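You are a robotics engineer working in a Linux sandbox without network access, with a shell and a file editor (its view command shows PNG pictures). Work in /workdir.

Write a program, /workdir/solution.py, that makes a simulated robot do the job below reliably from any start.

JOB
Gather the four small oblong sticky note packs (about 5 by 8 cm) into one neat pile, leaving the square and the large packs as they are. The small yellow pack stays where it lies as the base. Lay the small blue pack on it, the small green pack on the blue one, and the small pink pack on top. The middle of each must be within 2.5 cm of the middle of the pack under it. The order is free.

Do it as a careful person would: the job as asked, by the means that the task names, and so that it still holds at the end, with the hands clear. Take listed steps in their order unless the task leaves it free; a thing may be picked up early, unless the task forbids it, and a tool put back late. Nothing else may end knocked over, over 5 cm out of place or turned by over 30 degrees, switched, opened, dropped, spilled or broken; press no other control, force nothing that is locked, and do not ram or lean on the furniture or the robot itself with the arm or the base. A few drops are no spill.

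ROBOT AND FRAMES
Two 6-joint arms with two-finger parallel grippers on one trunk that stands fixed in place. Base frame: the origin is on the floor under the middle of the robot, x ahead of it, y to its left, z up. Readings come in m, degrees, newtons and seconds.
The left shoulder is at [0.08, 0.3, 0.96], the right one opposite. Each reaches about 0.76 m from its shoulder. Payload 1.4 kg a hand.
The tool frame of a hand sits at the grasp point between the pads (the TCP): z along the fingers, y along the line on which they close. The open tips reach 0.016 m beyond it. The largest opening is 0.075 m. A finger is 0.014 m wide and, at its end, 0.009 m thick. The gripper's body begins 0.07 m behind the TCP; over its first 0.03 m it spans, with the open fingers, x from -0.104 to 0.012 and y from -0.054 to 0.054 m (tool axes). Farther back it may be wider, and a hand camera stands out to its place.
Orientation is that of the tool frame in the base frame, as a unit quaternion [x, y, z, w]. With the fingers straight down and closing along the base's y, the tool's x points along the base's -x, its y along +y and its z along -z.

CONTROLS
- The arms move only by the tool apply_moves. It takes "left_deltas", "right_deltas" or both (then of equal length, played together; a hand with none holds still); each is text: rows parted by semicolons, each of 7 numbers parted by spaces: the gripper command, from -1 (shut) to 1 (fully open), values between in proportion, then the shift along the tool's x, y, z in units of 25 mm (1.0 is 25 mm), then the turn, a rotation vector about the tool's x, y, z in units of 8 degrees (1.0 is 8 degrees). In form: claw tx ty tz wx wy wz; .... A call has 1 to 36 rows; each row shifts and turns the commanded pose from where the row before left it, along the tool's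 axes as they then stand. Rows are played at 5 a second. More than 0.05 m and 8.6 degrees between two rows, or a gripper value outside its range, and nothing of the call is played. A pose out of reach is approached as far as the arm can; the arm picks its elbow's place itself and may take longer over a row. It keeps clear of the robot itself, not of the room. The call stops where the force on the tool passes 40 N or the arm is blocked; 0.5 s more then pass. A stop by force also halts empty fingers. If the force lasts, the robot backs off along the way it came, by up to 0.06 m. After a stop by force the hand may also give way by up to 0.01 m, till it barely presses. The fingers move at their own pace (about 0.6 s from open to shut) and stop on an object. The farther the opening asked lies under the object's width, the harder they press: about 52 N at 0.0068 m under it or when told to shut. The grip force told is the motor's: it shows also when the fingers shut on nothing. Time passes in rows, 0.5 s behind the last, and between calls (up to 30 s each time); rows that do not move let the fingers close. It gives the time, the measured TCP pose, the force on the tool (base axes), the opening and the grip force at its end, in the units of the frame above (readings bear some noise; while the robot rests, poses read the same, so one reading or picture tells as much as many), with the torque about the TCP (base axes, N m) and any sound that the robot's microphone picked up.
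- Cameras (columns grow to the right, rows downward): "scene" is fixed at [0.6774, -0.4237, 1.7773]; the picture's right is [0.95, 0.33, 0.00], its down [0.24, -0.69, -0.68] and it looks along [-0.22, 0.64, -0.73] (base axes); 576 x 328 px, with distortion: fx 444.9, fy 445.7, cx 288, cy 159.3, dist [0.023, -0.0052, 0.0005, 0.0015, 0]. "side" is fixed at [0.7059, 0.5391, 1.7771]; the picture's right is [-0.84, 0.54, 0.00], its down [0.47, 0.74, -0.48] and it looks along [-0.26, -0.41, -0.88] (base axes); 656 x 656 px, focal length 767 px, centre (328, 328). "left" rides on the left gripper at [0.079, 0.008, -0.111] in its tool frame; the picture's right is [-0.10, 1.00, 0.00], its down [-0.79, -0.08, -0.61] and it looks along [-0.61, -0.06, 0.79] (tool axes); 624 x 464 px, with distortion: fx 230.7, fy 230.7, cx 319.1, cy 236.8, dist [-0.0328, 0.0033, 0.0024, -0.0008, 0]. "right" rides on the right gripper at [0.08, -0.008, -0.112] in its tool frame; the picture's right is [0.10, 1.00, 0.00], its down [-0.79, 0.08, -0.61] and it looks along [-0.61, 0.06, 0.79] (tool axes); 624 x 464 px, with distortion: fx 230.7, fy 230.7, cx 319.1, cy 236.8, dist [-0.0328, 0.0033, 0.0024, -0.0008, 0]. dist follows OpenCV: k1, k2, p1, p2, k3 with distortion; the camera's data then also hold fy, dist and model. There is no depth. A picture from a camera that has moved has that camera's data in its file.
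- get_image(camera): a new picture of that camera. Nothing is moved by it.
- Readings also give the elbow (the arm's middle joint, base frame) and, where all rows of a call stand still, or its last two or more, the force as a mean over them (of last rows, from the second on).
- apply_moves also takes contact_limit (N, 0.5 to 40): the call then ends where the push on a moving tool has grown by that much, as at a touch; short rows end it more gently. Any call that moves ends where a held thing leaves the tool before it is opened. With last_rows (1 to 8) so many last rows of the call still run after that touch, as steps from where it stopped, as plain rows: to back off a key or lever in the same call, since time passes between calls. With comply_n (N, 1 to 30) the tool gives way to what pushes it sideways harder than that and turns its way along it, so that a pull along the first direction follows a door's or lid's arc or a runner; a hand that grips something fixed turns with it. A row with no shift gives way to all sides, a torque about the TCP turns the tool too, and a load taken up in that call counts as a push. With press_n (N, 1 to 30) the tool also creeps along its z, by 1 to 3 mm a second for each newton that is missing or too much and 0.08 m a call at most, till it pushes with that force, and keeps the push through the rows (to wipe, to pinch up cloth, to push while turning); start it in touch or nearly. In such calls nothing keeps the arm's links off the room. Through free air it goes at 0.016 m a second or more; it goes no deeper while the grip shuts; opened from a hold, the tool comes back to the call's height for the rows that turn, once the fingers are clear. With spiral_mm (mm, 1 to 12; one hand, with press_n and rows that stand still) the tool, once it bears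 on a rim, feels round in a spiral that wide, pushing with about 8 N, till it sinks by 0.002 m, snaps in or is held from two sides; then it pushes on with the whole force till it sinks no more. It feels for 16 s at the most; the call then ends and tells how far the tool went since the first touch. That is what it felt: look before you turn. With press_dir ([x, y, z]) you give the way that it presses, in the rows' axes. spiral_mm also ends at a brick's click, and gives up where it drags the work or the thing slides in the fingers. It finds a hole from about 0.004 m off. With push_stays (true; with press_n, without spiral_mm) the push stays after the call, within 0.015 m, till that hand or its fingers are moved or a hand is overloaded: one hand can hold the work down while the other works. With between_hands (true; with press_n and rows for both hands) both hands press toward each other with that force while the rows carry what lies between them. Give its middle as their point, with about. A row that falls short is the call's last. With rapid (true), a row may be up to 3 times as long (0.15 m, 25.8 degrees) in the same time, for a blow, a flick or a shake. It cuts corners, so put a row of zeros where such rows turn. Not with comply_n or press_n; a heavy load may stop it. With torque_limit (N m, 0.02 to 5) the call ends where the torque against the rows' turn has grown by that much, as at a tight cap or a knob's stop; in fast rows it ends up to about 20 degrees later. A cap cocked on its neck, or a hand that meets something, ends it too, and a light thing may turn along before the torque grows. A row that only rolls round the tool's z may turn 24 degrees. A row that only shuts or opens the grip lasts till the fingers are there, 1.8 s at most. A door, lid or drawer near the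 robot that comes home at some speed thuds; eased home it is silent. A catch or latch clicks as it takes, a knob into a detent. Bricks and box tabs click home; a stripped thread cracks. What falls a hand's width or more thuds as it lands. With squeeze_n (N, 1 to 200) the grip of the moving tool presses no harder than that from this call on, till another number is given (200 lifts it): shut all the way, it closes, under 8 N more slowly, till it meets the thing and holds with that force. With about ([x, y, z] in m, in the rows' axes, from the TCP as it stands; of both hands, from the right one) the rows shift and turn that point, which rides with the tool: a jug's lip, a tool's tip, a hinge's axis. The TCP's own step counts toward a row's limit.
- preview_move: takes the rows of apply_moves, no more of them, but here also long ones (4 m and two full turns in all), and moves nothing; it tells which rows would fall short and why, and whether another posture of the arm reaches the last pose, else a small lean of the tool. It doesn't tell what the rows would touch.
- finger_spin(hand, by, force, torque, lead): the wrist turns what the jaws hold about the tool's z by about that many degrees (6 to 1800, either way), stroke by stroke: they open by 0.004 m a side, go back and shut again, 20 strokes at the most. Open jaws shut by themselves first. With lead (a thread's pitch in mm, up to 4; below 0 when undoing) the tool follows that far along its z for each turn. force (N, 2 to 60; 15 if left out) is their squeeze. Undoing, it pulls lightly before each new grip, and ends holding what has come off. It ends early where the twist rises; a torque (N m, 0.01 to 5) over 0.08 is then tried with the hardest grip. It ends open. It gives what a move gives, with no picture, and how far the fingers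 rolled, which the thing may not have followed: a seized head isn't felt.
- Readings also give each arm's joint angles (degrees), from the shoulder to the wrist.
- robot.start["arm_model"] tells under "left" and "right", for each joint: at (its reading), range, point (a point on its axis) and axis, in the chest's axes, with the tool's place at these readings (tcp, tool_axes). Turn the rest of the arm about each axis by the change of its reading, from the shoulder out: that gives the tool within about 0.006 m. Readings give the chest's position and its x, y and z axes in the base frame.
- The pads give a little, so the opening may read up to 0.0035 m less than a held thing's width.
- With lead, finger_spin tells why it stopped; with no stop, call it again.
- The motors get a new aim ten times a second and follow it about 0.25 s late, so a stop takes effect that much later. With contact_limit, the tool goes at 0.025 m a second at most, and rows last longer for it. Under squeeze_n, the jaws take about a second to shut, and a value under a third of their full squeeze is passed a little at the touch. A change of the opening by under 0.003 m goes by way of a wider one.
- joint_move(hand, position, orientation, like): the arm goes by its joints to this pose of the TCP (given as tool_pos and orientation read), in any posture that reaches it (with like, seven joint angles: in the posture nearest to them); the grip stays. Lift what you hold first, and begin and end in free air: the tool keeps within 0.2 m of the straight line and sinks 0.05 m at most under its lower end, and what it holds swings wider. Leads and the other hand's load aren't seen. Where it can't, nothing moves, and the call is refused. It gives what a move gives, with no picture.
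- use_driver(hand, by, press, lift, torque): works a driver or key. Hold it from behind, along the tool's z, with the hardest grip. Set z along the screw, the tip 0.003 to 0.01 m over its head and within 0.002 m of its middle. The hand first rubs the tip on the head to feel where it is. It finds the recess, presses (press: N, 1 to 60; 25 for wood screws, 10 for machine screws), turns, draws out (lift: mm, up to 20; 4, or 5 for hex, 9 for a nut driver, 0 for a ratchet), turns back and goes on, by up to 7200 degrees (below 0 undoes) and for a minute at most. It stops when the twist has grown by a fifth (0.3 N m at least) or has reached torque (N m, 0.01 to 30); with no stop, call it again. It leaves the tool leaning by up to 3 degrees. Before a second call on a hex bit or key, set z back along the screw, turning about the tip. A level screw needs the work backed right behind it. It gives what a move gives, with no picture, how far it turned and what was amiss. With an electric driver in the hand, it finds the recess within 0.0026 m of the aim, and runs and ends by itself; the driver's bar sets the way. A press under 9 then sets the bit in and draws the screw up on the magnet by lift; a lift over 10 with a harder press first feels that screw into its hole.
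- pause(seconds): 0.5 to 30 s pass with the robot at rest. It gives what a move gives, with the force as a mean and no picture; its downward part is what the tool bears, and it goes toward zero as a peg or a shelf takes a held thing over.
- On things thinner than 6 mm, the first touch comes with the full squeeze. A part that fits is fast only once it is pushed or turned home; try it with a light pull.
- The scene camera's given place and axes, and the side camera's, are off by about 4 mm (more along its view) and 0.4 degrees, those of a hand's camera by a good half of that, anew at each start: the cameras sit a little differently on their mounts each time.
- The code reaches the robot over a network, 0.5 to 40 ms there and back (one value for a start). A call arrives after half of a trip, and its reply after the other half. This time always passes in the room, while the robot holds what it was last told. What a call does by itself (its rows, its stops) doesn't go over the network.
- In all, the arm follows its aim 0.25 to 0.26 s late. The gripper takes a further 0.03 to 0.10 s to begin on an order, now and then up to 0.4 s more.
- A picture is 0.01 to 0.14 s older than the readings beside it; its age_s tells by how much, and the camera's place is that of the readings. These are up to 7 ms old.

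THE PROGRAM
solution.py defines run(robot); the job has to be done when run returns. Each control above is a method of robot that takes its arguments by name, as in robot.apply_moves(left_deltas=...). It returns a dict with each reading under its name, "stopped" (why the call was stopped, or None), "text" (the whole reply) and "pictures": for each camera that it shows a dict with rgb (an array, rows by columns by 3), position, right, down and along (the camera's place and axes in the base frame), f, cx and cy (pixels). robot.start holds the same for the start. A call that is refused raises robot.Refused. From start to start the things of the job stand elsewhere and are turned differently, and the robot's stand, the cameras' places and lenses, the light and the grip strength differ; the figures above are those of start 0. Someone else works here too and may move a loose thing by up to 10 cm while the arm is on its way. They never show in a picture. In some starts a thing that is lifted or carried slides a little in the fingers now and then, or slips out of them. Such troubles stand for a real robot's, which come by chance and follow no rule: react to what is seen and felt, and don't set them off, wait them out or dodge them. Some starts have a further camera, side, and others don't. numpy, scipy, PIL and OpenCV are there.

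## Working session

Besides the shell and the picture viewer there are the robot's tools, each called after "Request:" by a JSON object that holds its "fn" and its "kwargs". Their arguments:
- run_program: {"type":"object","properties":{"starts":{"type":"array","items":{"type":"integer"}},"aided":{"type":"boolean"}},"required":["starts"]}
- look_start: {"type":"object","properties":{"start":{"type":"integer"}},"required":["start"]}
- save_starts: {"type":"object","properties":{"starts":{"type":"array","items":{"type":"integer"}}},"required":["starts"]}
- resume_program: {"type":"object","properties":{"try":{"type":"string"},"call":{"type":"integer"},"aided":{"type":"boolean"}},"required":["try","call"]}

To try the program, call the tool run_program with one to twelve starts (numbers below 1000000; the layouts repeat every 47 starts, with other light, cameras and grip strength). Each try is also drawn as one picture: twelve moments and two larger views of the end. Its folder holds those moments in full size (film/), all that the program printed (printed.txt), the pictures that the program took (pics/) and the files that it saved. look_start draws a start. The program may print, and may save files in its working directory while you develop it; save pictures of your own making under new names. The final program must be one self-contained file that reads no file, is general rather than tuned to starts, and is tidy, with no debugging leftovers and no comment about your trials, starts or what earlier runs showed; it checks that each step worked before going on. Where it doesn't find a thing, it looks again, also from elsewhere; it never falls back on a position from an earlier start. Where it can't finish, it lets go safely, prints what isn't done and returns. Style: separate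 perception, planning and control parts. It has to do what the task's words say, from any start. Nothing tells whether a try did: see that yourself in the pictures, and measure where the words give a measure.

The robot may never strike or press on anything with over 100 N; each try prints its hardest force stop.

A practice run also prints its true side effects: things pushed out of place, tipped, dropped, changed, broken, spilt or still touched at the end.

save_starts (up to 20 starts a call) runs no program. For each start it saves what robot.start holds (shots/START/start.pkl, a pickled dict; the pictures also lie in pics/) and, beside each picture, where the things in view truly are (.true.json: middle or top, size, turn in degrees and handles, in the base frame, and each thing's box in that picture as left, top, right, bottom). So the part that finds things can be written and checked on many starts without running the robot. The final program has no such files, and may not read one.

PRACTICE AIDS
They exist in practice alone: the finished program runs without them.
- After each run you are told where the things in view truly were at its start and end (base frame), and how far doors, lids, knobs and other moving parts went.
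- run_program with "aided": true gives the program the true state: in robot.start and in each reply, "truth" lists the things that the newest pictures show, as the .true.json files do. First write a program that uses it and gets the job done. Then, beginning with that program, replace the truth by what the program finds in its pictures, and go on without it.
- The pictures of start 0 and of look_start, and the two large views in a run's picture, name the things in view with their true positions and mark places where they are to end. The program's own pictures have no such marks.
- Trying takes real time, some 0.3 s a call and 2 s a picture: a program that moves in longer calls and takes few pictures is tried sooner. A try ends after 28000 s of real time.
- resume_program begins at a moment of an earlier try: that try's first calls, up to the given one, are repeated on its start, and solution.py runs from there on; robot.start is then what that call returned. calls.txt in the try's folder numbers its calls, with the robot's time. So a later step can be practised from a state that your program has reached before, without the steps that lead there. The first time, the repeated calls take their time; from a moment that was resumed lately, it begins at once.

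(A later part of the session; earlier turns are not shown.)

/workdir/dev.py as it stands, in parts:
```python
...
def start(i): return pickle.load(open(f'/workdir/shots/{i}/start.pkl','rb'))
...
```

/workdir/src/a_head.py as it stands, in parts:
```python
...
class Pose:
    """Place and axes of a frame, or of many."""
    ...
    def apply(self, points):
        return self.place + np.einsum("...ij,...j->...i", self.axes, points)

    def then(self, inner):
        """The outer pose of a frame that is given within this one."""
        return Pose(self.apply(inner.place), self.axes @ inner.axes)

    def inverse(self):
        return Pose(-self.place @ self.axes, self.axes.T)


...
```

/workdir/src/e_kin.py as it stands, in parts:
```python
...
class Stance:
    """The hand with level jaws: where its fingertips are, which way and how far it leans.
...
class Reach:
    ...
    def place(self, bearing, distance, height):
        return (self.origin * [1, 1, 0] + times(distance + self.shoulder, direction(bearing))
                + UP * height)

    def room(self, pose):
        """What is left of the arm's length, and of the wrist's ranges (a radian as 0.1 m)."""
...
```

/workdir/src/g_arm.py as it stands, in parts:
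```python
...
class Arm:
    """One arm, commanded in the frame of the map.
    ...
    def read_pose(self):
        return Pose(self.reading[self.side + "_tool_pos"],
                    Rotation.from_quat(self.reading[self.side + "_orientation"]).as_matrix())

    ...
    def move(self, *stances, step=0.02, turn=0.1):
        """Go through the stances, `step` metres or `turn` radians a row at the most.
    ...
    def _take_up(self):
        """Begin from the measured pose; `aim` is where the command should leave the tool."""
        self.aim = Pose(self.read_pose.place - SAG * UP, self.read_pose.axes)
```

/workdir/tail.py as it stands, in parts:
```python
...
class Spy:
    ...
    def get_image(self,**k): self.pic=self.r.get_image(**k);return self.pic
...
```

```bash
cd /workdir; cat > t6.py <<'EOF'
from dev import *
for run,ns in (('015_start17',range(1,32)),('015_start22',range(1,20))):
  for n in ns:
    s,a,pic=pickle.load(open(f'runs/{run}/look{n:02d}.pkl','rb'));e=pickle.loads(s)
    if n==1: print(list(pic), list(pic['pictures']['left']))
    r=e.arm.reading;p=pic['pictures']['left']
    cam=e.arm.read_pose.inverse().then(Pose(p['position'],np.column_stack([p['right'],p['down'],p['along']])))
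    print(run,n,'cam in tool',cam.place*1000,'age',p.get('age_s'),'q',np.array(r['left_joint angles']),'slack %.0f'%(1000*e.arm.reach.room(e.arm.read_pose)[0]))
EOF
python t6.py
```

```text
['stopped', 'text', 'taken', 'truth', 'pictures'] ['position', 'right', 'down', 'along', 'f', 'cx', 'cy', 'fy', 'dist', 'model', 'age_s', 'rgb']
015_start17 1 cam in tool [  79.2    8.5 -111.7] age 0.087 q [ 20.4  30.3   0.   73.   36.5 117.3  26.7] slack 64
015_start17 2 cam in tool [  79.3    8.5 -112. ] age 0.081 q [ 20.3  32.3   0.   74.1  33.8 117.6  26.8] slack 66
015_start17 3 cam in tool [  79.6    8.4 -111.5] age 0.104 q [  4.1  60.1   0.   24.6  55.7 116.6  23.9] slack -2
015_start17 4 cam in tool [  79.5    8.2 -111.6] age 0.089 q [-1.1 58.9  0.  19.7 72.5 91.9  0.1] slack -3
015_start17 5 cam in tool [  79.5    8.4 -111.9] age 0.083 q [32.5 61.1  0.  24.3 52.2 88.   1.3] slack -2
015_start17 6 cam in tool [  80.     8.5 -112.1] age 0.099 q [32.6 56.7  0.  37.5 42.6 89.6 -1.1] slack 7
015_start17 7 cam in tool [  79.9    8.4 -112. ] age 0.08 q [32.3 56.6  0.  33.  42.2 89.4 -1.2] slack 3
015_start17 8 cam in tool [  79.6    8.2 -112. ] age 0.089 q [24.6 53.1  0.  36.2 44.  83.8 -6.4] slack 6
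015_start17 9 cam in tool [  80.     8.  -112.1] age 0.087 q [ 14.4  59.1   0.   23.9  69.   53.2 -45. ] slack -2
015_start17 10 cam in tool [  79.9    8.  -112.1] age 0.102 q [ 14.3  54.1   0.   36.   58.8  52.3 -45.2] slack 6
015_start17 11 cam in tool [  79.7    8.4 -112.1] age 0.106 q [ 8.9 29.1  0.  56.3 71.7 90.6 -1.3] slack 31
015_start17 12 cam in tool [  80.     8.  -112.1] age 0.089 q [ 13.7  58.    0.   24.9  70.8  51.  -49.3] slack -1
015_start17 13 cam in tool [  80.1    8.  -112.1] age 0.09 q [ 13.8  57.7   0.   31.1  66.7  49.9 -50.5] slack 2
015_start17 14 cam in tool [  80.1    7.9 -112.3] age 0.081 q [ 13.7  61.5   0.   21.2  71.8  49.5 -50.6] slack -3
015_start17 15 cam in tool [  80.2    8.6 -111.8] age 0.108 q [22.3 38.9  0.  55.2 57.9 89.1 -0.8] slack 29
015_start17 16 cam in tool [  80.     8.3 -112.1] age 0.094 q [ 15.6  36.3   0.   63.5  43.9  65.8 -28.4] slack 44
015_start17 17 cam in tool [  80.     8.4 -112.2] age 0.083 q [ 15.4  37.    0.   63.9  43.4  65.6 -29. ] slack 45
015_start17 18 cam in tool [  79.8    8.3 -111.3] age 0.11 q [  0.5  56.3   0.   29.2  54.6 101.2   9.7] slack 0
015_start17 19 cam in tool [  79.1    8.4 -112. ] age 0.092 q [-1.2 54.8  0.  24.2 71.  91.5 -0.1] slack -2
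015_start17 20 cam in tool [  79.5    8.5 -111.8] age 0.094 q [ 0.6 25.2  0.  80.1 36.  90.4 -0.4] slack 80
015_start17 21 cam in tool [  79.5    8.1 -111.6] age 0.097 q [-2.9 28.7  0.  53.  74.8 90.7 -0.3] slack 26
015_start17 22 cam in tool [  80.1    8.4 -112.4] age 0.094 q [-16.7  54.    0.   27.4  88.4  45.  -73.7] slack -0
015_start17 23 cam in tool [  80.     8.1 -112.4] age 0.097 q [-16.6  61.2   0.   22.   89.2  44.1 -73.5] slack -3
015_start17 24 cam in tool [  79.5    8.2 -111.8] age 0.079 q [-5.5 26.5  0.  70.9 51.3 89.7  0.9] slack 59
015_start17 25 cam in tool [  79.5    8.3 -111.6] age 0.103 q [-11.   27.8   0.   75.   35.1  91.7   0. ] slack 68
015_start17 26 cam in tool [  79.4    8.1 -111.9] age 0.094 q [-11.1  28.8   0.   79.9  28.9  91.7  -0.1] slack 79
015_start17 27 cam in tool [  79.4    8.5 -111.5] age 0.083 q [-8.1 24.2  0.  83.2 31.1 94.5  2.5] slack 88
015_start17 28 cam in tool [  80.4    7.9 -112. ] age 0.095 q [-14.5  55.2   0.   27.9  84.   46.3 -67.5] slack -1
015_start17 29 cam in tool [  80.2    8.4 -112.2] age 0.092 q [-14.8  52.7   0.   42.9  73.7  44.9 -67.5] slack 13
015_start17 30 cam in tool [  79.4    8.7 -111.2] age 0.083 q [  2.3  52.    0.   34.8  49.2 105.2  15.4] slack 5
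015_start17 31 cam in tool [  79.1    8.6 -111.9] age 0.089 q [-0.3 50.7  0.  26.7 71.5 90.7 -2.3] slack -1
['stopped', 'text', 'taken', 'truth', 'pictures'] ['position', 'right', 'down', 'along', 'f', 'cx', 'cy', 'fy', 'dist', 'model', 'age_s', 'rgb']
015_start22 1 cam in tool [  79.5    6.7 -111.6] age 0.052 q [13.  37.5  0.  59.8 34.  86.6 -0.5] slack 38
015_start22 2 cam in tool [  79.5    7.3 -111.7] age 0.042 q [12.9 39.5  0.  60.4 31.2 87.2 -0.5] slack 39
015_start22 3 cam in tool [  79.5    7.4 -111.7] age 0.023 q [12.9 39.5  0.  60.4 31.2 87.2 -0.5] slack 39
015_start22 4 cam in tool [  79.7    7.1 -112. ] age 0.038 q [10.5 33.4  0.  68.5 29.2 85.7 -1.9] slack 54
015_start22 5 cam in tool [  81.     8.4 -112.3] age 0.028 q [ 19.1  50.4   0.   33.3  74.3 130.3  65. ] slack 3
015_start22 6 cam in tool [  79.9    7.6 -112.5] age 0.028 q [ 19.5  51.1   0.   35.9  70.8 130.6  65.4] slack 6
015_start22 7 cam in tool [  79.9    7.7 -112.8] age 0.052 q [ 19.5  52.1   0.   34.6  71.8 130.8  65.4] slack 5
015_start22 8 cam in tool [  79.3    6.9 -112.6] age 0.04 q [ -7.   60.1   0.   20.8  47.5  75.8 -10.7] slack -3
015_start22 9 cam in tool [  80.     7.2 -111.2] age 0.043 q [ 2.  38.9  0.  63.2 29.5 82.4 -5.1] slack 43
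015_start22 10 cam in tool [  79.5    7.2 -112.3] age 0.045 q [ 2.8 33.2  0.  61.4 41.9 92.1  3.5] slack 41
015_start22 11 cam in tool [  79.6    6.9 -111.8] age 0.032 q [ 2.4 34.   0.  68.2 24.8 89.5 -0.6] slack 53
015_start22 12 cam in tool [  79.9    6.7 -111.8] age 0.035 q [ 7.8 15.   0.  74.5 53.4 92.5  3.3] slack 67
015_start22 13 cam in tool [  80.1    7.4 -112.1] age 0.047 q [ 1.7 31.8  0.  73.5 22.6 87.3 -1.4] slack 65
015_start22 14 cam in tool [  79.9    6.9 -112.2] age 0.024 q [ 8.3 15.2  0.  74.8 53.4 92.1  2.8] slack 67
015_start22 15 cam in tool [  79.5    6.8 -111.8] age 0.035 q [ 0.9 31.9  0.  73.4 22.2 85.8 -2.2] slack 65
015_start22 16 cam in tool [  79.7    6.9 -111.9] age 0.038 q [ 1.2 32.8  0.  74.2 18.9 87.8 -1.8] slack 66
015_start22 17 cam in tool [  79.8    6.8 -112. ] age 0.051 q [ 1.3 33.3  0.  73.7 19.7 87.8 -1.7] slack 65
015_start22 18 cam in tool [  79.1    6.9 -112.3] age 0.027 q [-11.3  46.6   0.   47.3  36.1  58.4 -29. ] slack 18
015_start22 19 cam in tool [  79.9    7.2 -111.8] age 0.023 q [-4.7 43.3  0.  45.3 49.4 91.5  3. ] slack 16
```

```bash
cd /workdir; grep -n get_image runs/015_start22/calls.txt | sed -n 9,13p; sed -n 36,52p runs/015_start22/calls.txt; grep -v '  true' runs/015_start22/dbg.txt | sed -E 's/ y\[[0-9].*//' | cut -c1-140 | sed -n 40,62p
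cp solution.py /tmp/sol_keep.py
cat > solution.py <<'EOF'
import numpy as np
np.set_printoptions(suppress=True,precision=1,linewidth=200)
def show(tag,r):
    b=[t for t in r.get('truth',[]) if t['name'].startswith('small st') and tuple(t['size'][:2])==(.079,.054)]
    print(tag,r.get('time_s'),np.array(r.get('left_tool_pos',[0]))*1000,np.array(r.get('left_joint angles',[0])),[(np.array(t['centre'])*1000,t['tilt']) for t in b],np.array(r['pictures']['left']['position'])*1000 if 'left' in r.get('pictures',{}) else '')
def run(robot):
    show('start',robot.start)
    for k in range(6):
        show('img',robot.get_image(camera='left'))
        show('pause',robot.pause(seconds=0.5))
    show('img',robot.get_image(camera='left'))
EOF
```

```text
26:26 54.6 s get_image
28:28 56.7 s get_image
36:36 67.3 s get_image
38:38 70.4 s get_image
48:48 82.9 s get_image
36 67.3 s get_image
37 70.4 s apply_moves
38 70.4 s get_image
39 74.5 s apply_moves
40 75.2 s apply_moves
41 75.9 s apply_moves
42 76.7 s apply_moves
43 77.4 s apply_moves
44 78.2 s apply_moves
45 79.6 s apply_moves
46 81.5 s apply_moves
47 82.9 s apply_moves
48 82.9 s get_image
49 85.7 s apply_moves
50 85.8 s get_image
51 89.8 s apply_moves
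52 89.8 s get_image
     lower (568 181 1.5 h51 t44) at (571 188 0.6 h51 t44) gap 75.1 sl 13 t61
        . 1 (572 187 4.7 h51 t44) aim-read [-11.8 -25.   -1.8] F [ 3.9 -0.8  0.9]
     set_opening 0.0000 at (572 187 4.7 h51 t44) gap 52.3 sl 11 t63
== place .
        . 6 (573 212 42.3 h51 t44) aim-read [-11.3 -22.2   6.5] F [-3.7  1.2 -3.1]
        . 12 (691 350 64.9 h-12 t49) aim-read [ -6.3 -15.6 -15.6] F [-6.8 -1.3 -2.5]
    look 8 at (691 350 64.9 h-12 t49) off [-16.4   5.7  -1.9] [ 1.5  3.4 -1.4] g[582 73 0 y41 l0]? p[567 342 0 y-90 l0]? LOST ['yellow'] hel
        . 5 (637 266 36.3 h-12 t45) aim-read [ -6.3 -15.3  11.6] F [12.3 -0.1  3. ]
    look 9 at (637 266 36.3 h-12 t45) off [-16.4   5.7  -1.9] [ 1.5  3.4 -1.4]  LOST ['yellow', 'green', 'pink'] held b[641 265 32 y-13 l1] 
        . 5 (637 278 17.8 h-13 t47) aim-read [-10.  -11.5   0.4] F [ 6.5 -0.3  1.4]
        . 1 (636 275 17.3 h-13 t48) aim-read [-13.4 -14.3  -4. ] F [ 1.2  0.5 -0.9]
        . 1 (634 273 17.0 h-13 t48) aim-read [-15.4 -16.8  -8.6] F [6.4 0.5 1.4]
        . 1 (633 271 16.1 h-13 t49) aim-read [-18.2 -18.6 -12.6] F [7.2 0.8 4.2]
        . 1 (632 269 15.9 h-13 t50) aim-read [-20.1 -19.4 -17.2] F [4.8 1.8 2. ]
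        . 1 (632 268 15.3 h-12 t51) aim-read [-22.3 -19.5 -21.5] F [5.  1.2 4.1]
     lower (627 266 7.2 h-16 t47) at (632 268 15.3 h-12 t51) gap 52.3 sl 82 t78
        . 1 (633 269 16.7 h-12 t51) aim-read [-23.6 -21.  -22.9] F [-1.7 -0.1  0.2]
     set_opening 0.0750 at (633 269 16.7 h-12 t51) gap 74.7 sl 81 t80
== inspect b[637 267 0 y-13 l0] blue
        . 7 (638 282 38.0 h-10 t54) aim-read [ -3.6 -11.7   6.5] F [-2.2 -0.6 -3.7]
        . 4 (596 283 71.3 h-0 t40) aim-read [ -3.1 -12.9  -6.8] F [-0.2  1.1  0. ]
    look 10 blue at (596 283 68.4 h0 t39) off [-16.4   5.4  -4.6] [ 1.3  4.3 -1.2]
   plan_grasp -> ((631 268 1.5 h-8 t44) 0.0750) 0.1s
```

Request:
{"fn": "resume_program", "kwargs": {"try": "015_start22", "call": 35, "aided": true}}

```text
start 22: the program ran to its end; ended at 73 s after 13 calls; force stops 0; side effects: notes blue m1 is still touched; picture: runs/016_start22/film.png
truly, at the start (base frame, m): small sticky note pack middle [0.598, 0.184, 0.925], turned 74.0 degrees; small sticky note pack middle [0.692, 0.332, 0.925], turned -82.0 degrees; small sticky note pack middle [0.6, 0.076, 0.925], turned -139.0 degrees; small sticky note pack middle [0.578, 0.344, 0.925], turned -89.0 degrees; bottle cap middle [0.595, 0.315, 0.826], turned -87.0 degrees; bottle cap middle [0.595, 0.251, 0.826], turned -91.0 degrees; bottle cap middle [0.595, 0.188, 0.826], turned -89.0 degrees; face mask pouch middle [0.636, -0.238, 1.003], turned -94.0 degrees; rice wine bottle middle [0.595, 0.315, 0.731], turned -87.0 degrees; face mask pouch middle [0.643, -0.346, 1.001], turned -98.0 degrees; rice wine bottle middle [0.595, 0.251, 0.731], turned -91.0 degrees; bottle cap middle [0.595, 0.124, 0.826], turned -94.0 degrees; bottle cap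 middle [0.647, 0.208, 0.826], turned -90.0 degrees; rice wine bottle middle [0.595, 0.188, 0.731], turned -89.0 degrees; lid middle [0.61, 0.435, 0.722], turned -100.0 degrees; bottle cap middle [0.647, 0.143, 0.826], turned -86.0 degrees
truly, at the end (base frame, m): small sticky note pack middle [0.703, 0.339, 0.973], turned -11.0 degrees; small sticky note pack middle [0.692, 0.332, 0.925], turned -82.0 degrees; small sticky note pack middle [0.6, 0.076, 0.925], turned -139.0 degrees; small sticky note pack middle [0.578, 0.344, 0.925], turned -89.0 degrees; large sticky note pack middle [0.787, 0.344, 0.925], turned -84.0 degrees; large sticky note pack middle [0.793, 0.229, 0.935], turned -90.0 degrees; large sticky note pack middle [0.788, 0.222, 0.925], turned -85.0 degrees; extra large sticky note pack middle [0.635, 0.486, 0.925], turned -73.0 degrees; square sticky note pack middle [0.741, 0.5, 0.925], turned -105.0 degrees; bottle cap middle [0.595, 0.315, 0.826], turned -87.0 degrees; large sticky note pack middle [0.627, 0.51, 0.935], turned -82.0 degrees; bottle cap middle [0.595, 0.251, 0.826], turned -91.0 degrees; bottle cap middle [0.647, 0.208, 0.826], turned -90.0 degrees; bottle cap middle [0.595, 0.188, 0.826], turned -89.0 degrees; bottle cap middle [0.647, 0.143, 0.826], turned -86.0 degrees; face mask pouch middle [0.636, -0.238, 1.003], turned -94.0 degrees
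start 66.9 [ 699.1  346.  1003.8] [ -7.1  62.4   0.   16.9  50.   75.7 -10.6] [(array([699., 338., 948.]), 3)] 
img None [0] [0] [(array([699., 338., 947.]), 3)] [ 565.4  378.1 1009.2]
pause 68.0 [ 697.5  345.6 1001.8] [ -7.1  62.4   0.   16.9  50.5  75.8 -10.6] [(array([703., 339., 973.]), 2)] 
img None [0] [0] [(array([703., 339., 973.]), 2)] [ 563.9  377.8 1008.5]
pause 69.1 [ 697.5  345.7 1001.8] [ -7.1  62.4   0.   16.9  50.5  75.8 -10.6] [(array([703., 339., 973.]), 2)] 
img None [0] [0] [(array([703., 339., 973.]), 2)] [ 563.9  377.9 1008.5]
pause 70.2 [ 697.5  345.7 1001.8] [ -7.1  62.4   0.   16.9  50.5  75.8 -10.6] [(array([703., 339., 973.]), 2)] 
img None [0] [0] [(array([703., 339., 973.]), 2)] [ 563.9  377.9 1008.6]
pause 71.2 [ 697.5  345.8 1001.9] [ -7.1  62.4   0.   16.9  50.5  75.8 -10.6] [(array([703., 339., 973.]), 2)] 
img None [0] [0] [(array([703., 339., 973.]), 2)] [ 563.9  377.9 1008.6]
pause 72.3 [ 697.5  345.8 1001.9] [ -7.1  62.4   0.   16.8  50.5  75.8 -10.6] [(array([703., 339., 973.]), 2)] 
img None [0] [0] [(array([703., 339., 973.]), 2)] [ 564.   378.  1008.6]
pause 73.4 [ 697.6  345.8 1001.9] [ -7.1  62.4   0.   16.8  50.5  75.8 -10.6] [(array([703., 339., 973.]), 2)] 
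img None [0] [0] [(array([703., 339., 973.]), 2)] [ 564.   378.  1008.6]
```

```bash
cd /workdir; grep -v '  true' runs/015_start22/dbg.txt | sed -E 's/ y\[[0-9].*//' | cut -c1-140 | sed -n 1,40p
```

```text
start b[598 184 0 y74 l0]
== survey
        . 13 (392 299 71.1 h-0 t1) aim-read [ 1.1 -0.1 -6.2] F [-5.3 -0.4 -3.4]
        . 6 (479 196 182.2 h-14 t30) aim-read [-3.3 -0.5 -8.1] F [-8.9  3.1 -9.3]
        . 3 (512 233 185.1 h-14 t34) aim-read [-11.9  35.6 -10.8] F [ 6.4 -1.2  3. ]
        . 6 (492 138 188.4 h-14 t35) aim-read [-28.1 -18.  -14. ] F [-3.8  1.8 -5. ]
    chart 0.9840 mount [-0.6  0.   2.4] ('0.9273', 'y[681 331 0 y-83 l0] b[583 184 0 y73 l0] g[582 78 0 y40 l0] p[568 342 0 y-90 l0]') 34.0s
   plan_grasp -> None 0.1s
== push b[583 184 0 y73 l0]
   plan_push -> ((616 138 1.5 h-16 t44) (586 141 0.0 h-16 t44) b[571 190 0 y58 l0]) 1.7s
        . 10 (624 161 53.2 h-16 t45) aim-read [ -8.4 -22.3  -9.1] F [ 5.3 -1.4  2.3]
    look 1 at (617 160 56.6 h-16 t45) off [-15.1   2.7  -6.7] [ 2.3  3.1 -0.5]
        . 3 (626 161 40.1 h-16 t45) aim-read [ -9.8 -21.6 -13. ] F [-2.9  0.3  1.7]
    look 2 at (626 161 40.8 h-16 t45) off [-15.2   2.7  -6.1] [ 2.2  3.1 -0.5]
        . 1 (626 161 40.6 h-16 t45) aim-read [ -9.9 -21.3 -13.4] F [-0.8  0.1  0.8]
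    look 3 at (626 161 40.6 h-16 t45) off [-15.3   2.8  -6. ] [ 2.1  3.1 -0.6]
        . 1 (627 161 37.2 h-16 t45) aim-read [-10.4 -21.3 -10.1] F [ 1.8 -0.7  2.7]
        . 3 (627 161 24.2 h-16 t45) aim-read [-11.2 -21.4 -11.5] F [ 3.6 -0.7  2.4]
        . 1 (623 155 9.5 h-16 t44) aim-read [-12.7 -26.   -2. ] F [ 9.2 -1.6  2.6]
        . 1 (619 146 2.3 h-16 t44) aim-read [-12.3 -24.3   0.2] F [ 4.4 -0.7  1.1]
     lower (616 140 1.5 h-16 t44) at (619 146 2.3 h-16 t44) gap 0.0 sl 52 t42
        . 4 (622 161 -0.1 h-16 t44) aim-read [-11.5 -21.    2.6] F [ 1.8 -1.2 -0.2]
        . 3 (611 164 2.2 h-16 t44) aim-read [-11.7 -22.7   1.9] F [ 7.2 -2.   1. ]
        . 3 (600 165 2.8 h-16 t45) aim-read [-13.6 -22.2   0.7] F [ 5.7 -1.8  0.3]
     sweep (616 140 1.5 h-16 t44) (586 143 0.0 h-16 t44) at (600 165 2.8 h-16 t45) gap 0.0 sl 75 t45
        . 5 (609 186 48.8 h-16 t46) aim-read [ -9.5 -21.3  -4.7] F [-7.1  0.2 -2.5]
    look 4 blue at (611 183 48.5 h-16 t45) off [-13.6   0.3  -6.3] [ 2.   3.5 -1. ]
   plan_grasp -> ((569 181 1.5 h51 t44) 0.0750) 0.1s
== pick b[572 188 0 y69 l0] (569 181 1.5 h51 t44) 0.0750
        . 12 (575 206 48.9 h51 t44) aim-read [-10.5 -24.6  -4.8] F [-10.5   5.1  -5. ]
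    look 5 at (570 213 44.8 h51 t43) off [-18.3   7.4 -10.2] [ 2.   5.  -1.2]
        . 2 (577 207 28.9 h51 t44) aim-read [ -8.6 -26.2  -1.9] F [-2.6  3.  -0.9]
    look 6 at (579 206 36.9 h51 t44) off [-16.2   6.1  -2.3] [ 1.5  3.3 -1.2]
        . 1 (579 207 33.8 h51 t44) aim-read [-11.4 -25.6  -6.7] F [-11.5   5.7  -3.4]
    look 7 at (579 206 34.2 h51 t44) off [-16.4   5.7  -1.9] [ 1.5  3.4 -1.4]
        . 1 (579 206 34.8 h51 t44) aim-read [-11.1 -25.5  -7.8] F [-7.6  3.4 -2.7]
        . 3 (578 206 7.6 h51 t44) aim-read [-10.5 -25.4   4.8] F [ 4.6 -2.2  1.3]
        . 1 (573 192 5.1 h51 t43) aim-read [-10.8 -24.2   2.3] F [ 8.  -4.4  1.8]
        . 1 (571 188 0.6 h51 t44) aim-read [-11.2 -25.5   2.2] F [-2.4  0.8 -1.7]
     lower (568 181 1.5 h51 t44) at (571 188 0.6 h51 t44) gap 75.1 sl 13 t61
```

```bash
cd /workdir; cat > solution.py <<'EOF'
import numpy as np,time
np.set_printoptions(suppress=True,precision=1,linewidth=200)
def show(tag,r):
    b=[t for t in r.get('truth',[]) if t['name'].startswith('small st') and tuple(t['size'][:2])==(.079,.054)]
    print(tag,r.get('time_s'),np.array(r.get('left_tool_pos',[0]))*1000,np.array(r.get('left_joint angles',[0])),[(np.array(t['centre'])*1000,t['tilt']) for t in b],np.array(r['pictures']['left']['position'])*1000 if 'left' in r.get('pictures',{}) else '',r.get('taken'))
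def run(robot):
    show('start',robot.start);print(robot.start['text'][:1200])
    for k in range(16):
        r=robot.get_image(camera='left');show('img',r)
        time.sleep(0.04)
    print(r['text'][:600])
    show('pause',robot.pause(seconds=0.5))
EOF
```

```text
(no output)
```

Request:
{"fn": "resume_program", "kwargs": {"try": "015_start22", "call": 35, "aided": true}}

```text
start 22: the program ran to its end; ended at 69 s after 17 calls; force stops 0; side effects: notes blue m1 is still touched; picture: runs/017_start22/film.png
truly, at the start (base frame, m): small sticky note pack middle [0.598, 0.184, 0.925], turned 74.0 degrees; small sticky note pack middle [0.692, 0.332, 0.925], turned -82.0 degrees; small sticky note pack middle [0.6, 0.076, 0.925], turned -139.0 degrees; small sticky note pack middle [0.578, 0.344, 0.925], turned -89.0 degrees; bottle cap middle [0.595, 0.315, 0.826], turned -87.0 degrees; bottle cap middle [0.595, 0.251, 0.826], turned -91.0 degrees; bottle cap middle [0.595, 0.188, 0.826], turned -89.0 degrees; face mask pouch middle [0.636, -0.238, 1.003], turned -94.0 degrees; rice wine bottle middle [0.595, 0.315, 0.731], turned -87.0 degrees; face mask pouch middle [0.643, -0.346, 1.001], turned -98.0 degrees; rice wine bottle middle [0.595, 0.251, 0.731], turned -91.0 degrees; bottle cap middle [0.595, 0.124, 0.826], turned -94.0 degrees; bottle cap middle [0.647, 0.208, 0.826], turned -90.0 degrees; rice wine bottle middle [0.595, 0.188, 0.731], turned -89.0 degrees; lid middle [0.61, 0.435, 0.722], turned -100.0 degrees; bottle cap middle [0.647, 0.143, 0.826], turned -86.0 degrees
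truly, at the end (base frame, m): small sticky note pack middle [0.703, 0.339, 0.973], turned -11.0 degrees; small sticky note pack middle [0.692, 0.332, 0.925], turned -82.0 degrees; small sticky note pack middle [0.6, 0.076, 0.925], turned -139.0 degrees; small sticky note pack middle [0.578, 0.344, 0.925], turned -89.0 degrees; large sticky note pack middle [0.787, 0.344, 0.925], turned -84.0 degrees; large sticky note pack middle [0.793, 0.229, 0.935], turned -90.0 degrees; large sticky note pack middle [0.788, 0.222, 0.925], turned -85.0 degrees; extra large sticky note pack middle [0.635, 0.486, 0.925], turned -73.0 degrees; square sticky note pack middle [0.741, 0.5, 0.925], turned -105.0 degrees; bottle cap middle [0.595, 0.315, 0.826], turned -87.0 degrees; large sticky note pack middle [0.627, 0.51, 0.935], turned -82.0 degrees; bottle cap middle [0.595, 0.251, 0.826], turned -91.0 degrees; bottle cap middle [0.647, 0.208, 0.826], turned -90.0 degrees; bottle cap middle [0.595, 0.188, 0.826], turned -89.0 degrees; bottle cap middle [0.647, 0.143, 0.826], turned -86.0 degrees; face mask pouch middle [0.636, -0.238, 1.003], turned -94.0 degrees
start 66.9 [ 699.1  346.  1003.8] [ -7.1  62.4   0.   16.9  50.   75.7 -10.6] [(array([699., 338., 948.]), 3)]  None
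time_s: 66.9
left_tool_pos: [0.6991, 0.346, 1.0038]
left_orientation: [0.08, 0.894, -0.045, 0.438]
left_force: [-4.7, -1.1, -0.8]
left_ft_torque: [-0.01, -0.11, 0.04]
left_finger_gap: 0.0525
left_gripper_force: 51.4
left_joint angles: [-7.1, 62.4, 0.0, 16.9, 50.0, 75.7, -10.6]
left_elbow: [0.3109, 0.3339, 1.082]
left hand out of reach, approached as far as the arm can: row 12 (row 12: the arm is stretched; short by 0.01 m and 3.0 degrees)
right_tool_pos: [0.3975, -0.2968, 0.8845]
right_orientation: [-0.005, 1.0, 0.004, 0.002]
right_force: [-0.5, 1.2, -0.3]
right_ft_torque: [0.03, -0.01, 0.01]
right_finger_gap: 0.0748
right_gripper_force: 0.0
right_joint angles: [0.4, 26.7, 0.0, 93.3, 59.8, 89.6, -0.2]
right_elbow: [0.1988, -0.299, 1.1959]
left joints allow a turn about the tool's z of: [10.0, 0.0]
chest position: [0.0001, -0.0, 0.96]
chest axes: [[1.0, 0.0, 0.0], [0.0, 1.0, 0.0], [0.0, 0.0, 1.0]]
img None [0] [0] [(array([698., 338., 947.]), 3)] [ 565.3  378.  1009.1] 
img None [0] [0] [(array([697., 338., 947.]), 3)] [ 563.2  377.7 1006.1] 
img None [0] [0] [(array([698., 338., 950.]), 3)] [ 563.   377.7 1006. ] 
img None [0] [0] [(array([699., 338., 954.]), 2)] [ 563.1  377.7 1006.5] 
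img None [0] [0] [(array([700., 338., 957.]), 2)] [ 563.2  377.8 1006.8] 
img None [0] [0] [(array([700., 338., 961.]), 2)] [ 563.2  377.8 1006.7] 
img None [0] [0] [(array([701., 338., 964.]), 1)] [ 563.2  377.8 1006.6] 
img None [0] [0] [(array([702., 338., 967.]), 1)] [ 563.2  377.8 1006.7] 
img None [0] [0] [(array([702., 338., 970.]), 1)] [ 563.2  377.8 1006.7] 
img None [0] [0] [(array([703., 338., 973.]), 2)] [ 563.6  377.9 1008.3] 
img None [0] [0] [(array([703., 339., 973.]), 2)] [ 563.7  377.9 1008.6] 
img None [0] [0] [(array([703., 339., 973.]), 2)] [ 563.7  377.9 1008.6] 
img None [0] [0] [(array([703., 339., 973.]), 2)] [ 563.7  377.9 1008.6] 
img None [0] [0] [(array([703., 339., 973.]), 2)] [ 563.7  377.9 1008.6] 
img None [0] [0] [(array([703., 339., 973.]), 2)] [ 563.7  377.9 1008.6] 
img None [0] [0] [(array([703., 339., 973.]), 2)] [ 563.7  377.9 1008.6] 
taken
pause 69.4 [ 697.4  345.8 1002. ] [ -7.1  62.4   0.   16.9  50.5  75.8 -10.6] [(array([703., 339., 973.]), 2)]  None
```

```bash
cd /workdir; cat src/a_head.py src/e_kin.py src/g_arm.py > solution.py; cat >> solution.py <<'EOF'
HOVER=0.016
import time
np.set_printoptions(suppress=True,precision=1,linewidth=200)
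def blue(r):
    b=[t for t in r.get('truth',[]) if t['name'].startswith('small st') and tuple(t['size'][:2])==(.079,.054)]
    return b[0]
def run(robot):
    arm=Arm(robot,'left');arm.opening=0.0
    arm.reading=robot.pause(seconds=1.5);arm._take_up()
    b=blue(robot.get_image(camera='left'));rel=arm.read_pose.inverse().apply(np.array(b['centre']))
    s0=arm.stance;z=s0.tip[2]+0.025
    def show(tag):
        b=blue(robot.get_image(camera='left'));e0=(np.array(b['centre'])-arm.read_pose.apply(rel))*1000;q=np.array(arm.reading['left_joint angles'])[[1,3,4]]
        short=[l[l.find('(')-1:] for l in arm.reading['text'].split('\n') if 'reach' in l]
        arm.reading=robot.pause(seconds=1.5)
        b=blue(robot.get_image(camera='left'));e1=(np.array(b['centre'])-arm.read_pose.apply(rel))*1000
        print(tag,'sl %.0f'%(1000*arm.reach.room(arm.aim)[0]),'q',np.array(arm.reading['left_joint angles'])[[1,3,4]],'e',e0[[0,2]].round(),e1[[0,2]].round(),'lag',((arm.aim.place-arm.read_pose.place)*1000).round(),*short)
    for d in (0.52,0.55,0.57,0.58,0.59,0.60,0.605,0.61,0.615,0.60,0.59,0.57,0.52,0.61,0.52,0.59):
        arm.move(Stance(arm.reach.place(np.array(0.0),d,z),0.0,np.radians(47)));show('%.3f'%d)
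EOF
sed -n 17,20p runs/015_start17/calls.txt; sed -n 33,35p runs/015_start22/calls.txt
```

```text
17 34.2 s apply_moves
18 35.7 s apply_moves
19 37.4 s apply_moves
20 39.7 s apply_moves
33 62.6 s apply_moves
34 64.4 s apply_moves
35 67.3 s apply_moves
```

Request:
{"fn": "resume_program", "kwargs": {"try": "015_start17", "call": 19, "aided": true}}

```text
start 17: the program ran to its end; ended at 88 s after 66 calls; force stops 0; side effects: notes blue m1 is still touched; picture: runs/018_start17/film.png
truly, at the start (base frame, m): small sticky note pack middle [0.583, 0.172, 0.925], turned -160.0 degrees; small sticky note pack middle [0.679, 0.316, 0.925], turned 82.0 degrees; small sticky note pack middle [0.589, 0.021, 0.925], turned -110.0 degrees; small sticky note pack middle [0.584, 0.353, 0.925], turned 97.0 degrees; bottle cap middle [0.595, 0.315, 0.826], turned -87.0 degrees; bottle cap middle [0.595, 0.251, 0.826], turned -91.0 degrees; bottle cap middle [0.595, 0.188, 0.826], turned -89.0 degrees; face mask pouch middle [0.636, -0.238, 1.003], turned -94.0 degrees; face mask pouch middle [0.643, -0.346, 1.001], turned -98.0 degrees; rice wine bottle middle [0.595, 0.315, 0.731], turned -87.0 degrees; rice wine bottle middle [0.595, 0.251, 0.731], turned -91.0 degrees; bottle cap middle [0.595, 0.124, 0.826], turned -94.0 degrees; bottle cap middle [0.647, 0.208, 0.826], turned -90.0 degrees; rice wine bottle middle [0.595, 0.188, 0.731], turned -89.0 degrees; bottle cap middle [0.647, 0.143, 0.826], turned -86.0 degrees; lid middle [0.61, 0.435, 0.722], turned -100.0 degrees
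truly, at the end (base frame, m): small sticky note pack middle [0.667, 0.299, 1.011], turned -179.0 degrees; small sticky note pack middle [0.679, 0.316, 0.925], turned 82.0 degrees; small sticky note pack middle [0.589, 0.021, 0.925], turned -110.0 degrees; small sticky note pack middle [0.584, 0.353, 0.925], turned 97.0 degrees; large sticky note pack middle [0.787, 0.344, 0.925], turned -84.0 degrees; large sticky note pack middle [0.793, 0.229, 0.935], turned -90.0 degrees; large sticky note pack middle [0.788, 0.222, 0.925], turned -85.0 degrees; bottle cap middle [0.595, 0.251, 0.826], turned -91.0 degrees; bottle cap middle [0.647, 0.208, 0.826], turned -90.0 degrees; extra large sticky note pack middle [0.635, 0.486, 0.925], turned -73.0 degrees; large sticky note pack middle [0.627, 0.51, 0.935], turned -82.0 degrees; bottle cap middle [0.595, 0.188, 0.826], turned -89.0 degrees; square sticky note pack middle [0.741, 0.5, 0.925], turned -105.0 degrees; bottle cap middle [0.647, 0.143, 0.826], turned -86.0 degrees; large sticky note pack middle [0.794, 0.089, 0.936], turned -94.0 degrees; face mask pouch middle [0.636, -0.238, 1.003], turned -94.0 degrees
0.520 sl 81 q [25.3 79.1 28.2] e [0. 3.] [1. 2.] lag [  0.   2. -10.]
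0.550 sl 55 q [31.9 67.4 32.3] e [0. 3.] [0. 3.] lag [  1.   1. -20.]
0.570 sl 37 q [37.3 58.7 35.6] e [1. 3.] [0. 3.] lag [  2.   1. -20.]
0.580 sl 29 q [40.7 53.1 37.9] e [0. 3.] [0. 3.] lag [  2.   1. -20.]
0.590 sl 20 q [44.2 46.7 40.6] e [0. 3.] [-0.  3.] lag [  2.   0. -21.]
0.600 sl 11 q [48.4 39.  44.1] e [0. 2.] [0. 2.] lag [  2.   0. -23.]
0.605 sl 6 q [50.7 34.9 46. ] e [-0.  2.] [-1.  2.] lag [  3.   0. -22.]
0.610 sl 2 q [56.2 25.3 51. ] e [ 3. 14.] [-1.  0.] lag [  2.  -0. -16.]
0.615 sl -0 q [58.5 21.  53.3] e [ 1. 13.] [-3. -0.] lag [  3.   0. -14.]
0.600 sl 11 q [48.  39.8 43.4] e [-16. -22.] [0. 2.] lag [  2.  -0. -23.]
0.590 sl 20 q [46.1 46.  40.9] e [1. 1.] [1. 1.] lag [-1. -1. -6.]
0.570 sl 37 q [38.8 58.1 36. ] e [1. 2.] [1. 2.] lag [ 0. -1. -9.]
0.520 sl 81 q [25.5 78.7 28.6] e [1. 2.] [1. 3.] lag [ 0.  0. -9.]
0.610 sl 2 q [57.7 25.9 50.7] e [ 8. 27.] [-1.  0.] lag [1. 1. 2.]
0.520 sl 81 q [25.7 80.2 27.6] e [-20. -34.] [0. 3.] lag [ 2.  0. -0.]
0.590 sl 20 q [44.  47.2 40.4] e [1. 3.] [1. 3.] lag [  2.  -0. -21.]
```

Request:
{"fn": "resume_program", "kwargs": {"try": "015_start22", "call": 34, "aided": true}}

```text
start 22: the program ran to its end; ended at 117 s after 66 calls; force stops 0; side effects: notes blue m1 is still touched; picture: runs/019_start22/film.png
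truly, at the start (base frame, m): small sticky note pack middle [0.598, 0.184, 0.925], turned 74.0 degrees; small sticky note pack middle [0.692, 0.332, 0.925], turned -82.0 degrees; small sticky note pack middle [0.6, 0.076, 0.925], turned -139.0 degrees; small sticky note pack middle [0.578, 0.344, 0.925], turned -89.0 degrees; bottle cap middle [0.595, 0.315, 0.826], turned -87.0 degrees; bottle cap middle [0.595, 0.251, 0.826], turned -91.0 degrees; bottle cap middle [0.595, 0.188, 0.826], turned -89.0 degrees; face mask pouch middle [0.636, -0.238, 1.003], turned -94.0 degrees; rice wine bottle middle [0.595, 0.315, 0.731], turned -87.0 degrees; face mask pouch middle [0.643, -0.346, 1.001], turned -98.0 degrees; rice wine bottle middle [0.595, 0.251, 0.731], turned -91.0 degrees; bottle cap middle [0.595, 0.124, 0.826], turned -94.0 degrees; bottle cap middle [0.647, 0.208, 0.826], turned -90.0 degrees; rice wine bottle middle [0.595, 0.188, 0.731], turned -89.0 degrees; lid middle [0.61, 0.435, 0.722], turned -100.0 degrees; bottle cap middle [0.647, 0.143, 0.826], turned -86.0 degrees
truly, at the end (base frame, m): small sticky note pack middle [0.675, 0.3, 1.003], turned 0.0 degrees; small sticky note pack middle [0.692, 0.332, 0.925], turned -82.0 degrees; small sticky note pack middle [0.6, 0.076, 0.925], turned -139.0 degrees; small sticky note pack middle [0.578, 0.344, 0.925], turned -89.0 degrees; large sticky note pack middle [0.787, 0.344, 0.925], turned -84.0 degrees; large sticky note pack middle [0.793, 0.229, 0.935], turned -90.0 degrees; large sticky note pack middle [0.788, 0.222, 0.925], turned -85.0 degrees; bottle cap middle [0.595, 0.315, 0.826], turned -87.0 degrees; bottle cap middle [0.595, 0.251, 0.826], turned -91.0 degrees; bottle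 cap middle [0.647, 0.208, 0.826], turned -90.0 degrees; extra large sticky note pack middle [0.635, 0.486, 0.925], turned -73.0 degrees; bottle cap middle [0.595, 0.188, 0.826], turned -89.0 degrees; large sticky note pack middle [0.627, 0.51, 0.935], turned -82.0 degrees; square sticky note pack middle [0.741, 0.5, 0.925], turned -105.0 degrees; bottle cap middle [0.647, 0.143, 0.826], turned -86.0 degrees; large sticky note pack middle [0.794, 0.089, 0.936], turned -94.0 degrees
0.520 sl 68 q [26.6 73.1 34.3] e [-1. -4.] [-2. -4.] lag [ 0.  0. -1.]
0.550 sl 43 q [32.4 62.3 37.1] e [-2. -4.] [-2. -4.] lag [  2.   0. -15.]
0.570 sl 26 q [38.6 52.4 40.9] e [-1. -4.] [-1. -4.] lag [  2.   1. -14.]
0.580 sl 18 q [42.8 45.  44.2] e [-1. -3.] [-1. -4.] lag [  1.   1. -16.]
0.590 sl 9 q [47.8 36.4 48.2] e [-3. -7.] [-2. -5.] lag [  1.   0. -14.]
0.600 sl 0 q [54.9 22.4 54.7] e [-12. -27.] [-11.  -9.] lag [  2.   0. -16.]
0.605 sl -0 q [55.  22.4 54.7] e [-11.  -9.] [-11. -10.] lag [  2.   0. -16.]
0.610 sl -0 q [55.  22.4 54.7] e [-11. -10.] [-11.  -9.] lag [  2.  -0. -15.]
0.615 sl -0 q [55.  22.4 54.7] e [-11.  -9.] [-11.  -9.] lag [  2.  -0. -15.]
0.600 sl 0 q [55.  22.4 54.7] e [-11.  -9.] [-11. -10.] lag [  2.  -0. -15.]
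0.590 sl 9 q [49.4 35.8 49.2] e [ 4. 17.] [-3. -6.] lag [ 2. -1.  2.]
0.570 sl 26 q [40.5 50.3 42.3] e [-2. -6.] [-2. -5.] lag [-0. -1. -6.]
0.520 sl 68 q [25.8 73.9 33.8] e [-2. -4.] [-2. -4.] lag [ 2. -1. -4.]
0.610 sl -0 q [54.7 23.5 54.1] e [-14. -36.] [-9. -9.] lag [  2.   0. -12.]
0.520 sl 68 q [27.  72.7 35. ] e [23. 52.] [-2. -6.] lag [ 1. -1.  1.]
0.590 sl 9 q [48.  35.5 48.7] e [ -8. -25.] [-3. -7.] lag [  1.  -1. -16.]
```

```bash
cd /workdir; head -9 runs/015_start22/calls.txt; cat > solution.py <<'EOF'
def run(robot):
    print('\n'.join(l for l in robot.start['text'].split('\n') if not l.startswith(('right','chest'))));print([k for k in robot.start if 'right' not in k])
    r=robot.pause(seconds=2);print(r['left_tool_pos'],r['left_joint angles'])
EOF
```

```text
1 6.4 s apply_moves
2 8.2 s apply_moves
3 8.2 s get_image
4 9.4 s apply_moves
5 9.4 s get_image
6 10.9 s apply_moves
7 10.9 s get_image
8 30.3 s apply_moves
9 30.3 s get_image
```

Request:
{"fn": "resume_program", "kwargs": {"try": "015_start22", "call": 4}}

```text
start 22: the program ran to its end; ended at 12 s after 1 calls; force stops 0; side effects: none; picture: runs/020_start22/film.png
truly, at the start (base frame, m): small sticky note pack middle [0.598, 0.184, 0.925], turned 74.0 degrees; small sticky note pack middle [0.692, 0.332, 0.925], turned -82.0 degrees; small sticky note pack middle [0.6, 0.076, 0.925], turned -139.0 degrees; small sticky note pack middle [0.578, 0.344, 0.925], turned -89.0 degrees; bottle cap middle [0.595, 0.315, 0.826], turned -87.0 degrees; bottle cap middle [0.595, 0.251, 0.826], turned -91.0 degrees; bottle cap middle [0.595, 0.188, 0.826], turned -89.0 degrees; face mask pouch middle [0.636, -0.238, 1.003], turned -94.0 degrees; rice wine bottle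 middle [0.595, 0.315, 0.731], turned -87.0 degrees; face mask pouch middle [0.643, -0.346, 1.001], turned -98.0 degrees; rice wine bottle middle [0.595, 0.251, 0.731], turned -91.0 degrees; bottle cap middle [0.595, 0.124, 0.826], turned -94.0 degrees; bottle cap middle [0.647, 0.208, 0.826], turned -90.0 degrees; rice wine bottle middle [0.595, 0.188, 0.731], turned -89.0 degrees; lid middle [0.61, 0.435, 0.722], turned -100.0 degrees; bottle cap middle [0.647, 0.143, 0.826], turned -86.0 degrees
truly, at the end (base frame, m): small sticky note pack middle [0.598, 0.184, 0.925], turned 74.0 degrees; small sticky note pack middle [0.692, 0.332, 0.925], turned -82.0 degrees; small sticky note pack middle [0.6, 0.076, 0.925], turned -139.0 degrees; small sticky note pack middle [0.578, 0.344, 0.925], turned -89.0 degrees; face mask pouch middle [0.636, -0.238, 1.003], turned -94.0 degrees; face mask pouch middle [0.643, -0.346, 1.001], turned -98.0 degrees; bottle cap middle [0.595, 0.251, 0.826], turned -91.0 degrees; bottle cap middle [0.595, 0.188, 0.826], turned -89.0 degrees; face mask pouch middle [0.687, -0.221, 0.998], turned -92.0 degrees; bottle cap middle [0.595, -0.066, 0.826], turned -86.0 degrees; bottle cap middle [0.595, 0.315, 0.826], turned -87.0 degrees; bottle cap middle [0.595, 0.124, 0.826], turned -94.0 degrees; bottle cap middle [0.647, 0.208, 0.826], turned -90.0 degrees; bottle cap middle [0.647, 0.143, 0.826], turned -86.0 degrees; large sticky note pack middle [0.793, 0.229, 0.935], turned -90.0 degrees; arm sleeve pack middle [0.66, -0.476, 1.016], turned -92.0 degrees
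time_s: 9.5
left_tool_pos: [0.5067, 0.2346, 1.122]
left_orientation: [0.116, 0.95, -0.031, 0.289]
left_force: [-8.1, 0.4, -9.9]
left_ft_torque: [-0.09, -0.62, 0.03]
left_finger_gap: 0.0749
left_gripper_force: 0.0
left_joint angles: [7.8, 32.8, 0.0, 30.4, 83.1, 87.1, -5.3]
left_elbow: [0.2221, 0.2769, 1.1849]
left hand out of reach, approached as far as the arm can: row 2 (row 2: joint 4 at its end (1 is at the shoulder); short by 0.009 m and 0.0 degrees)
left joints allow a turn about the tool's z of: [110.0, -130.0]
['stopped', 'text', 'time_s', 'left_tool_pos', 'left_orientation', 'left_force', 'left_ft_torque', 'left_finger_gap', 'left_gripper_force', 'left_joint angles', 'left_elbow', 'left hand out of reach, approached as far as the arm can', "left joints allow a turn about the tool's z of", 'chest position', 'chest axes', 'pictures', 'arm_model']
[0.5068, 0.2348, 1.1229] [7.8, 32.8, 0.0, 30.2, 83.1, 87.1, -5.3]
```

Request:
{"fn": "resume_program", "kwargs": {"try": "015_start22", "call": 6}}

```text
start 22: the program ran to its end; ended at 14 s after 1 calls; force stops 0; side effects: none; picture: runs/021_start22/film.png
truly, at the start (base frame, m): small sticky note pack middle [0.598, 0.184, 0.925], turned 74.0 degrees; small sticky note pack middle [0.692, 0.332, 0.925], turned -82.0 degrees; small sticky note pack middle [0.6, 0.076, 0.925], turned -139.0 degrees; small sticky note pack middle [0.578, 0.344, 0.925], turned -89.0 degrees; bottle cap middle [0.595, 0.315, 0.826], turned -87.0 degrees; bottle cap middle [0.595, 0.251, 0.826], turned -91.0 degrees; bottle cap middle [0.595, 0.188, 0.826], turned -89.0 degrees; face mask pouch middle [0.636, -0.238, 1.003], turned -94.0 degrees; rice wine bottle middle [0.595, 0.315, 0.731],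 turned -87.0 degrees; face mask pouch middle [0.643, -0.346, 1.001], turned -98.0 degrees; rice wine bottle middle [0.595, 0.251, 0.731], turned -91.0 degrees; bottle cap middle [0.595, 0.124, 0.826], turned -94.0 degrees; bottle cap middle [0.647, 0.208, 0.826], turned -90.0 degrees; rice wine bottle middle [0.595, 0.188, 0.731], turned -89.0 degrees; lid middle [0.61, 0.435, 0.722], turned -100.0 degrees; bottle cap middle [0.647, 0.143, 0.826], turned -86.0 degrees
truly, at the end (base frame, m): small sticky note pack middle [0.598, 0.184, 0.925], turned 74.0 degrees; small sticky note pack middle [0.692, 0.332, 0.925], turned -82.0 degrees; small sticky note pack middle [0.6, 0.076, 0.925], turned -139.0 degrees; small sticky note pack middle [0.578, 0.344, 0.925], turned -89.0 degrees; face mask pouch middle [0.636, -0.238, 1.003], turned -94.0 degrees; face mask pouch middle [0.643, -0.346, 1.001], turned -98.0 degrees; bottle cap middle [0.595, 0.124, 0.826], turned -94.0 degrees; face mask pouch middle [0.687, -0.221, 0.998], turned -92.0 degrees; bottle cap middle [0.595, -0.066, 0.826], turned -86.0 degrees; bottle cap middle [0.595, 0.188, 0.826], turned -89.0 degrees; bottle cap middle [0.595, 0.061, 0.826], turned -85.0 degrees; bottle cap middle [0.595, 0.251, 0.826], turned -91.0 degrees; square sticky note pack middle [0.685, -0.031, 0.925], turned -93.0 degrees; bottle cap middle [0.647, 0.143, 0.826], turned -86.0 degrees; bottle cap middle [0.647, 0.079, 0.826], turned -90.0 degrees; bottle cap middle [0.647, 0.208, 0.826], turned -90.0 degrees
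time_s: 11.0
left_tool_pos: [0.4891, 0.1379, 1.1251]
left_orientation: [0.117, 0.946, -0.046, 0.3]
left_force: [-6.6, 2.9, -8.4]
left_ft_torque: [-0.28, -0.64, -0.07]
left_finger_gap: 0.0749
left_gripper_force: 0.0
left_joint angles: [21.3, 34.0, 0.0, 28.0, 82.8, 93.2, 6.2]
left_elbow: [0.2171, 0.2379, 1.1819]
left hand out of reach, approached as far as the arm can: row 4 (row 4: joint 4 at its end (1 is at the shoulder); short by 0.009 m and 0.0 degrees)
left joints allow a turn about the tool's z of: [130.0, -110.0]
['stopped', 'text', 'time_s', 'left_tool_pos', 'left_orientation', 'left_force', 'left_ft_torque', 'left_finger_gap', 'left_gripper_force', 'left_joint angles', 'left_elbow', 'left hand out of reach, approached as far as the arm can', "left joints allow a turn about the tool's z of", 'chest position', 'chest axes', 'pictures', 'arm_model']
[0.4891, 0.1378, 1.1252] [21.3, 34.0, 0.0, 27.9, 82.8, 93.2, 6.2]
```

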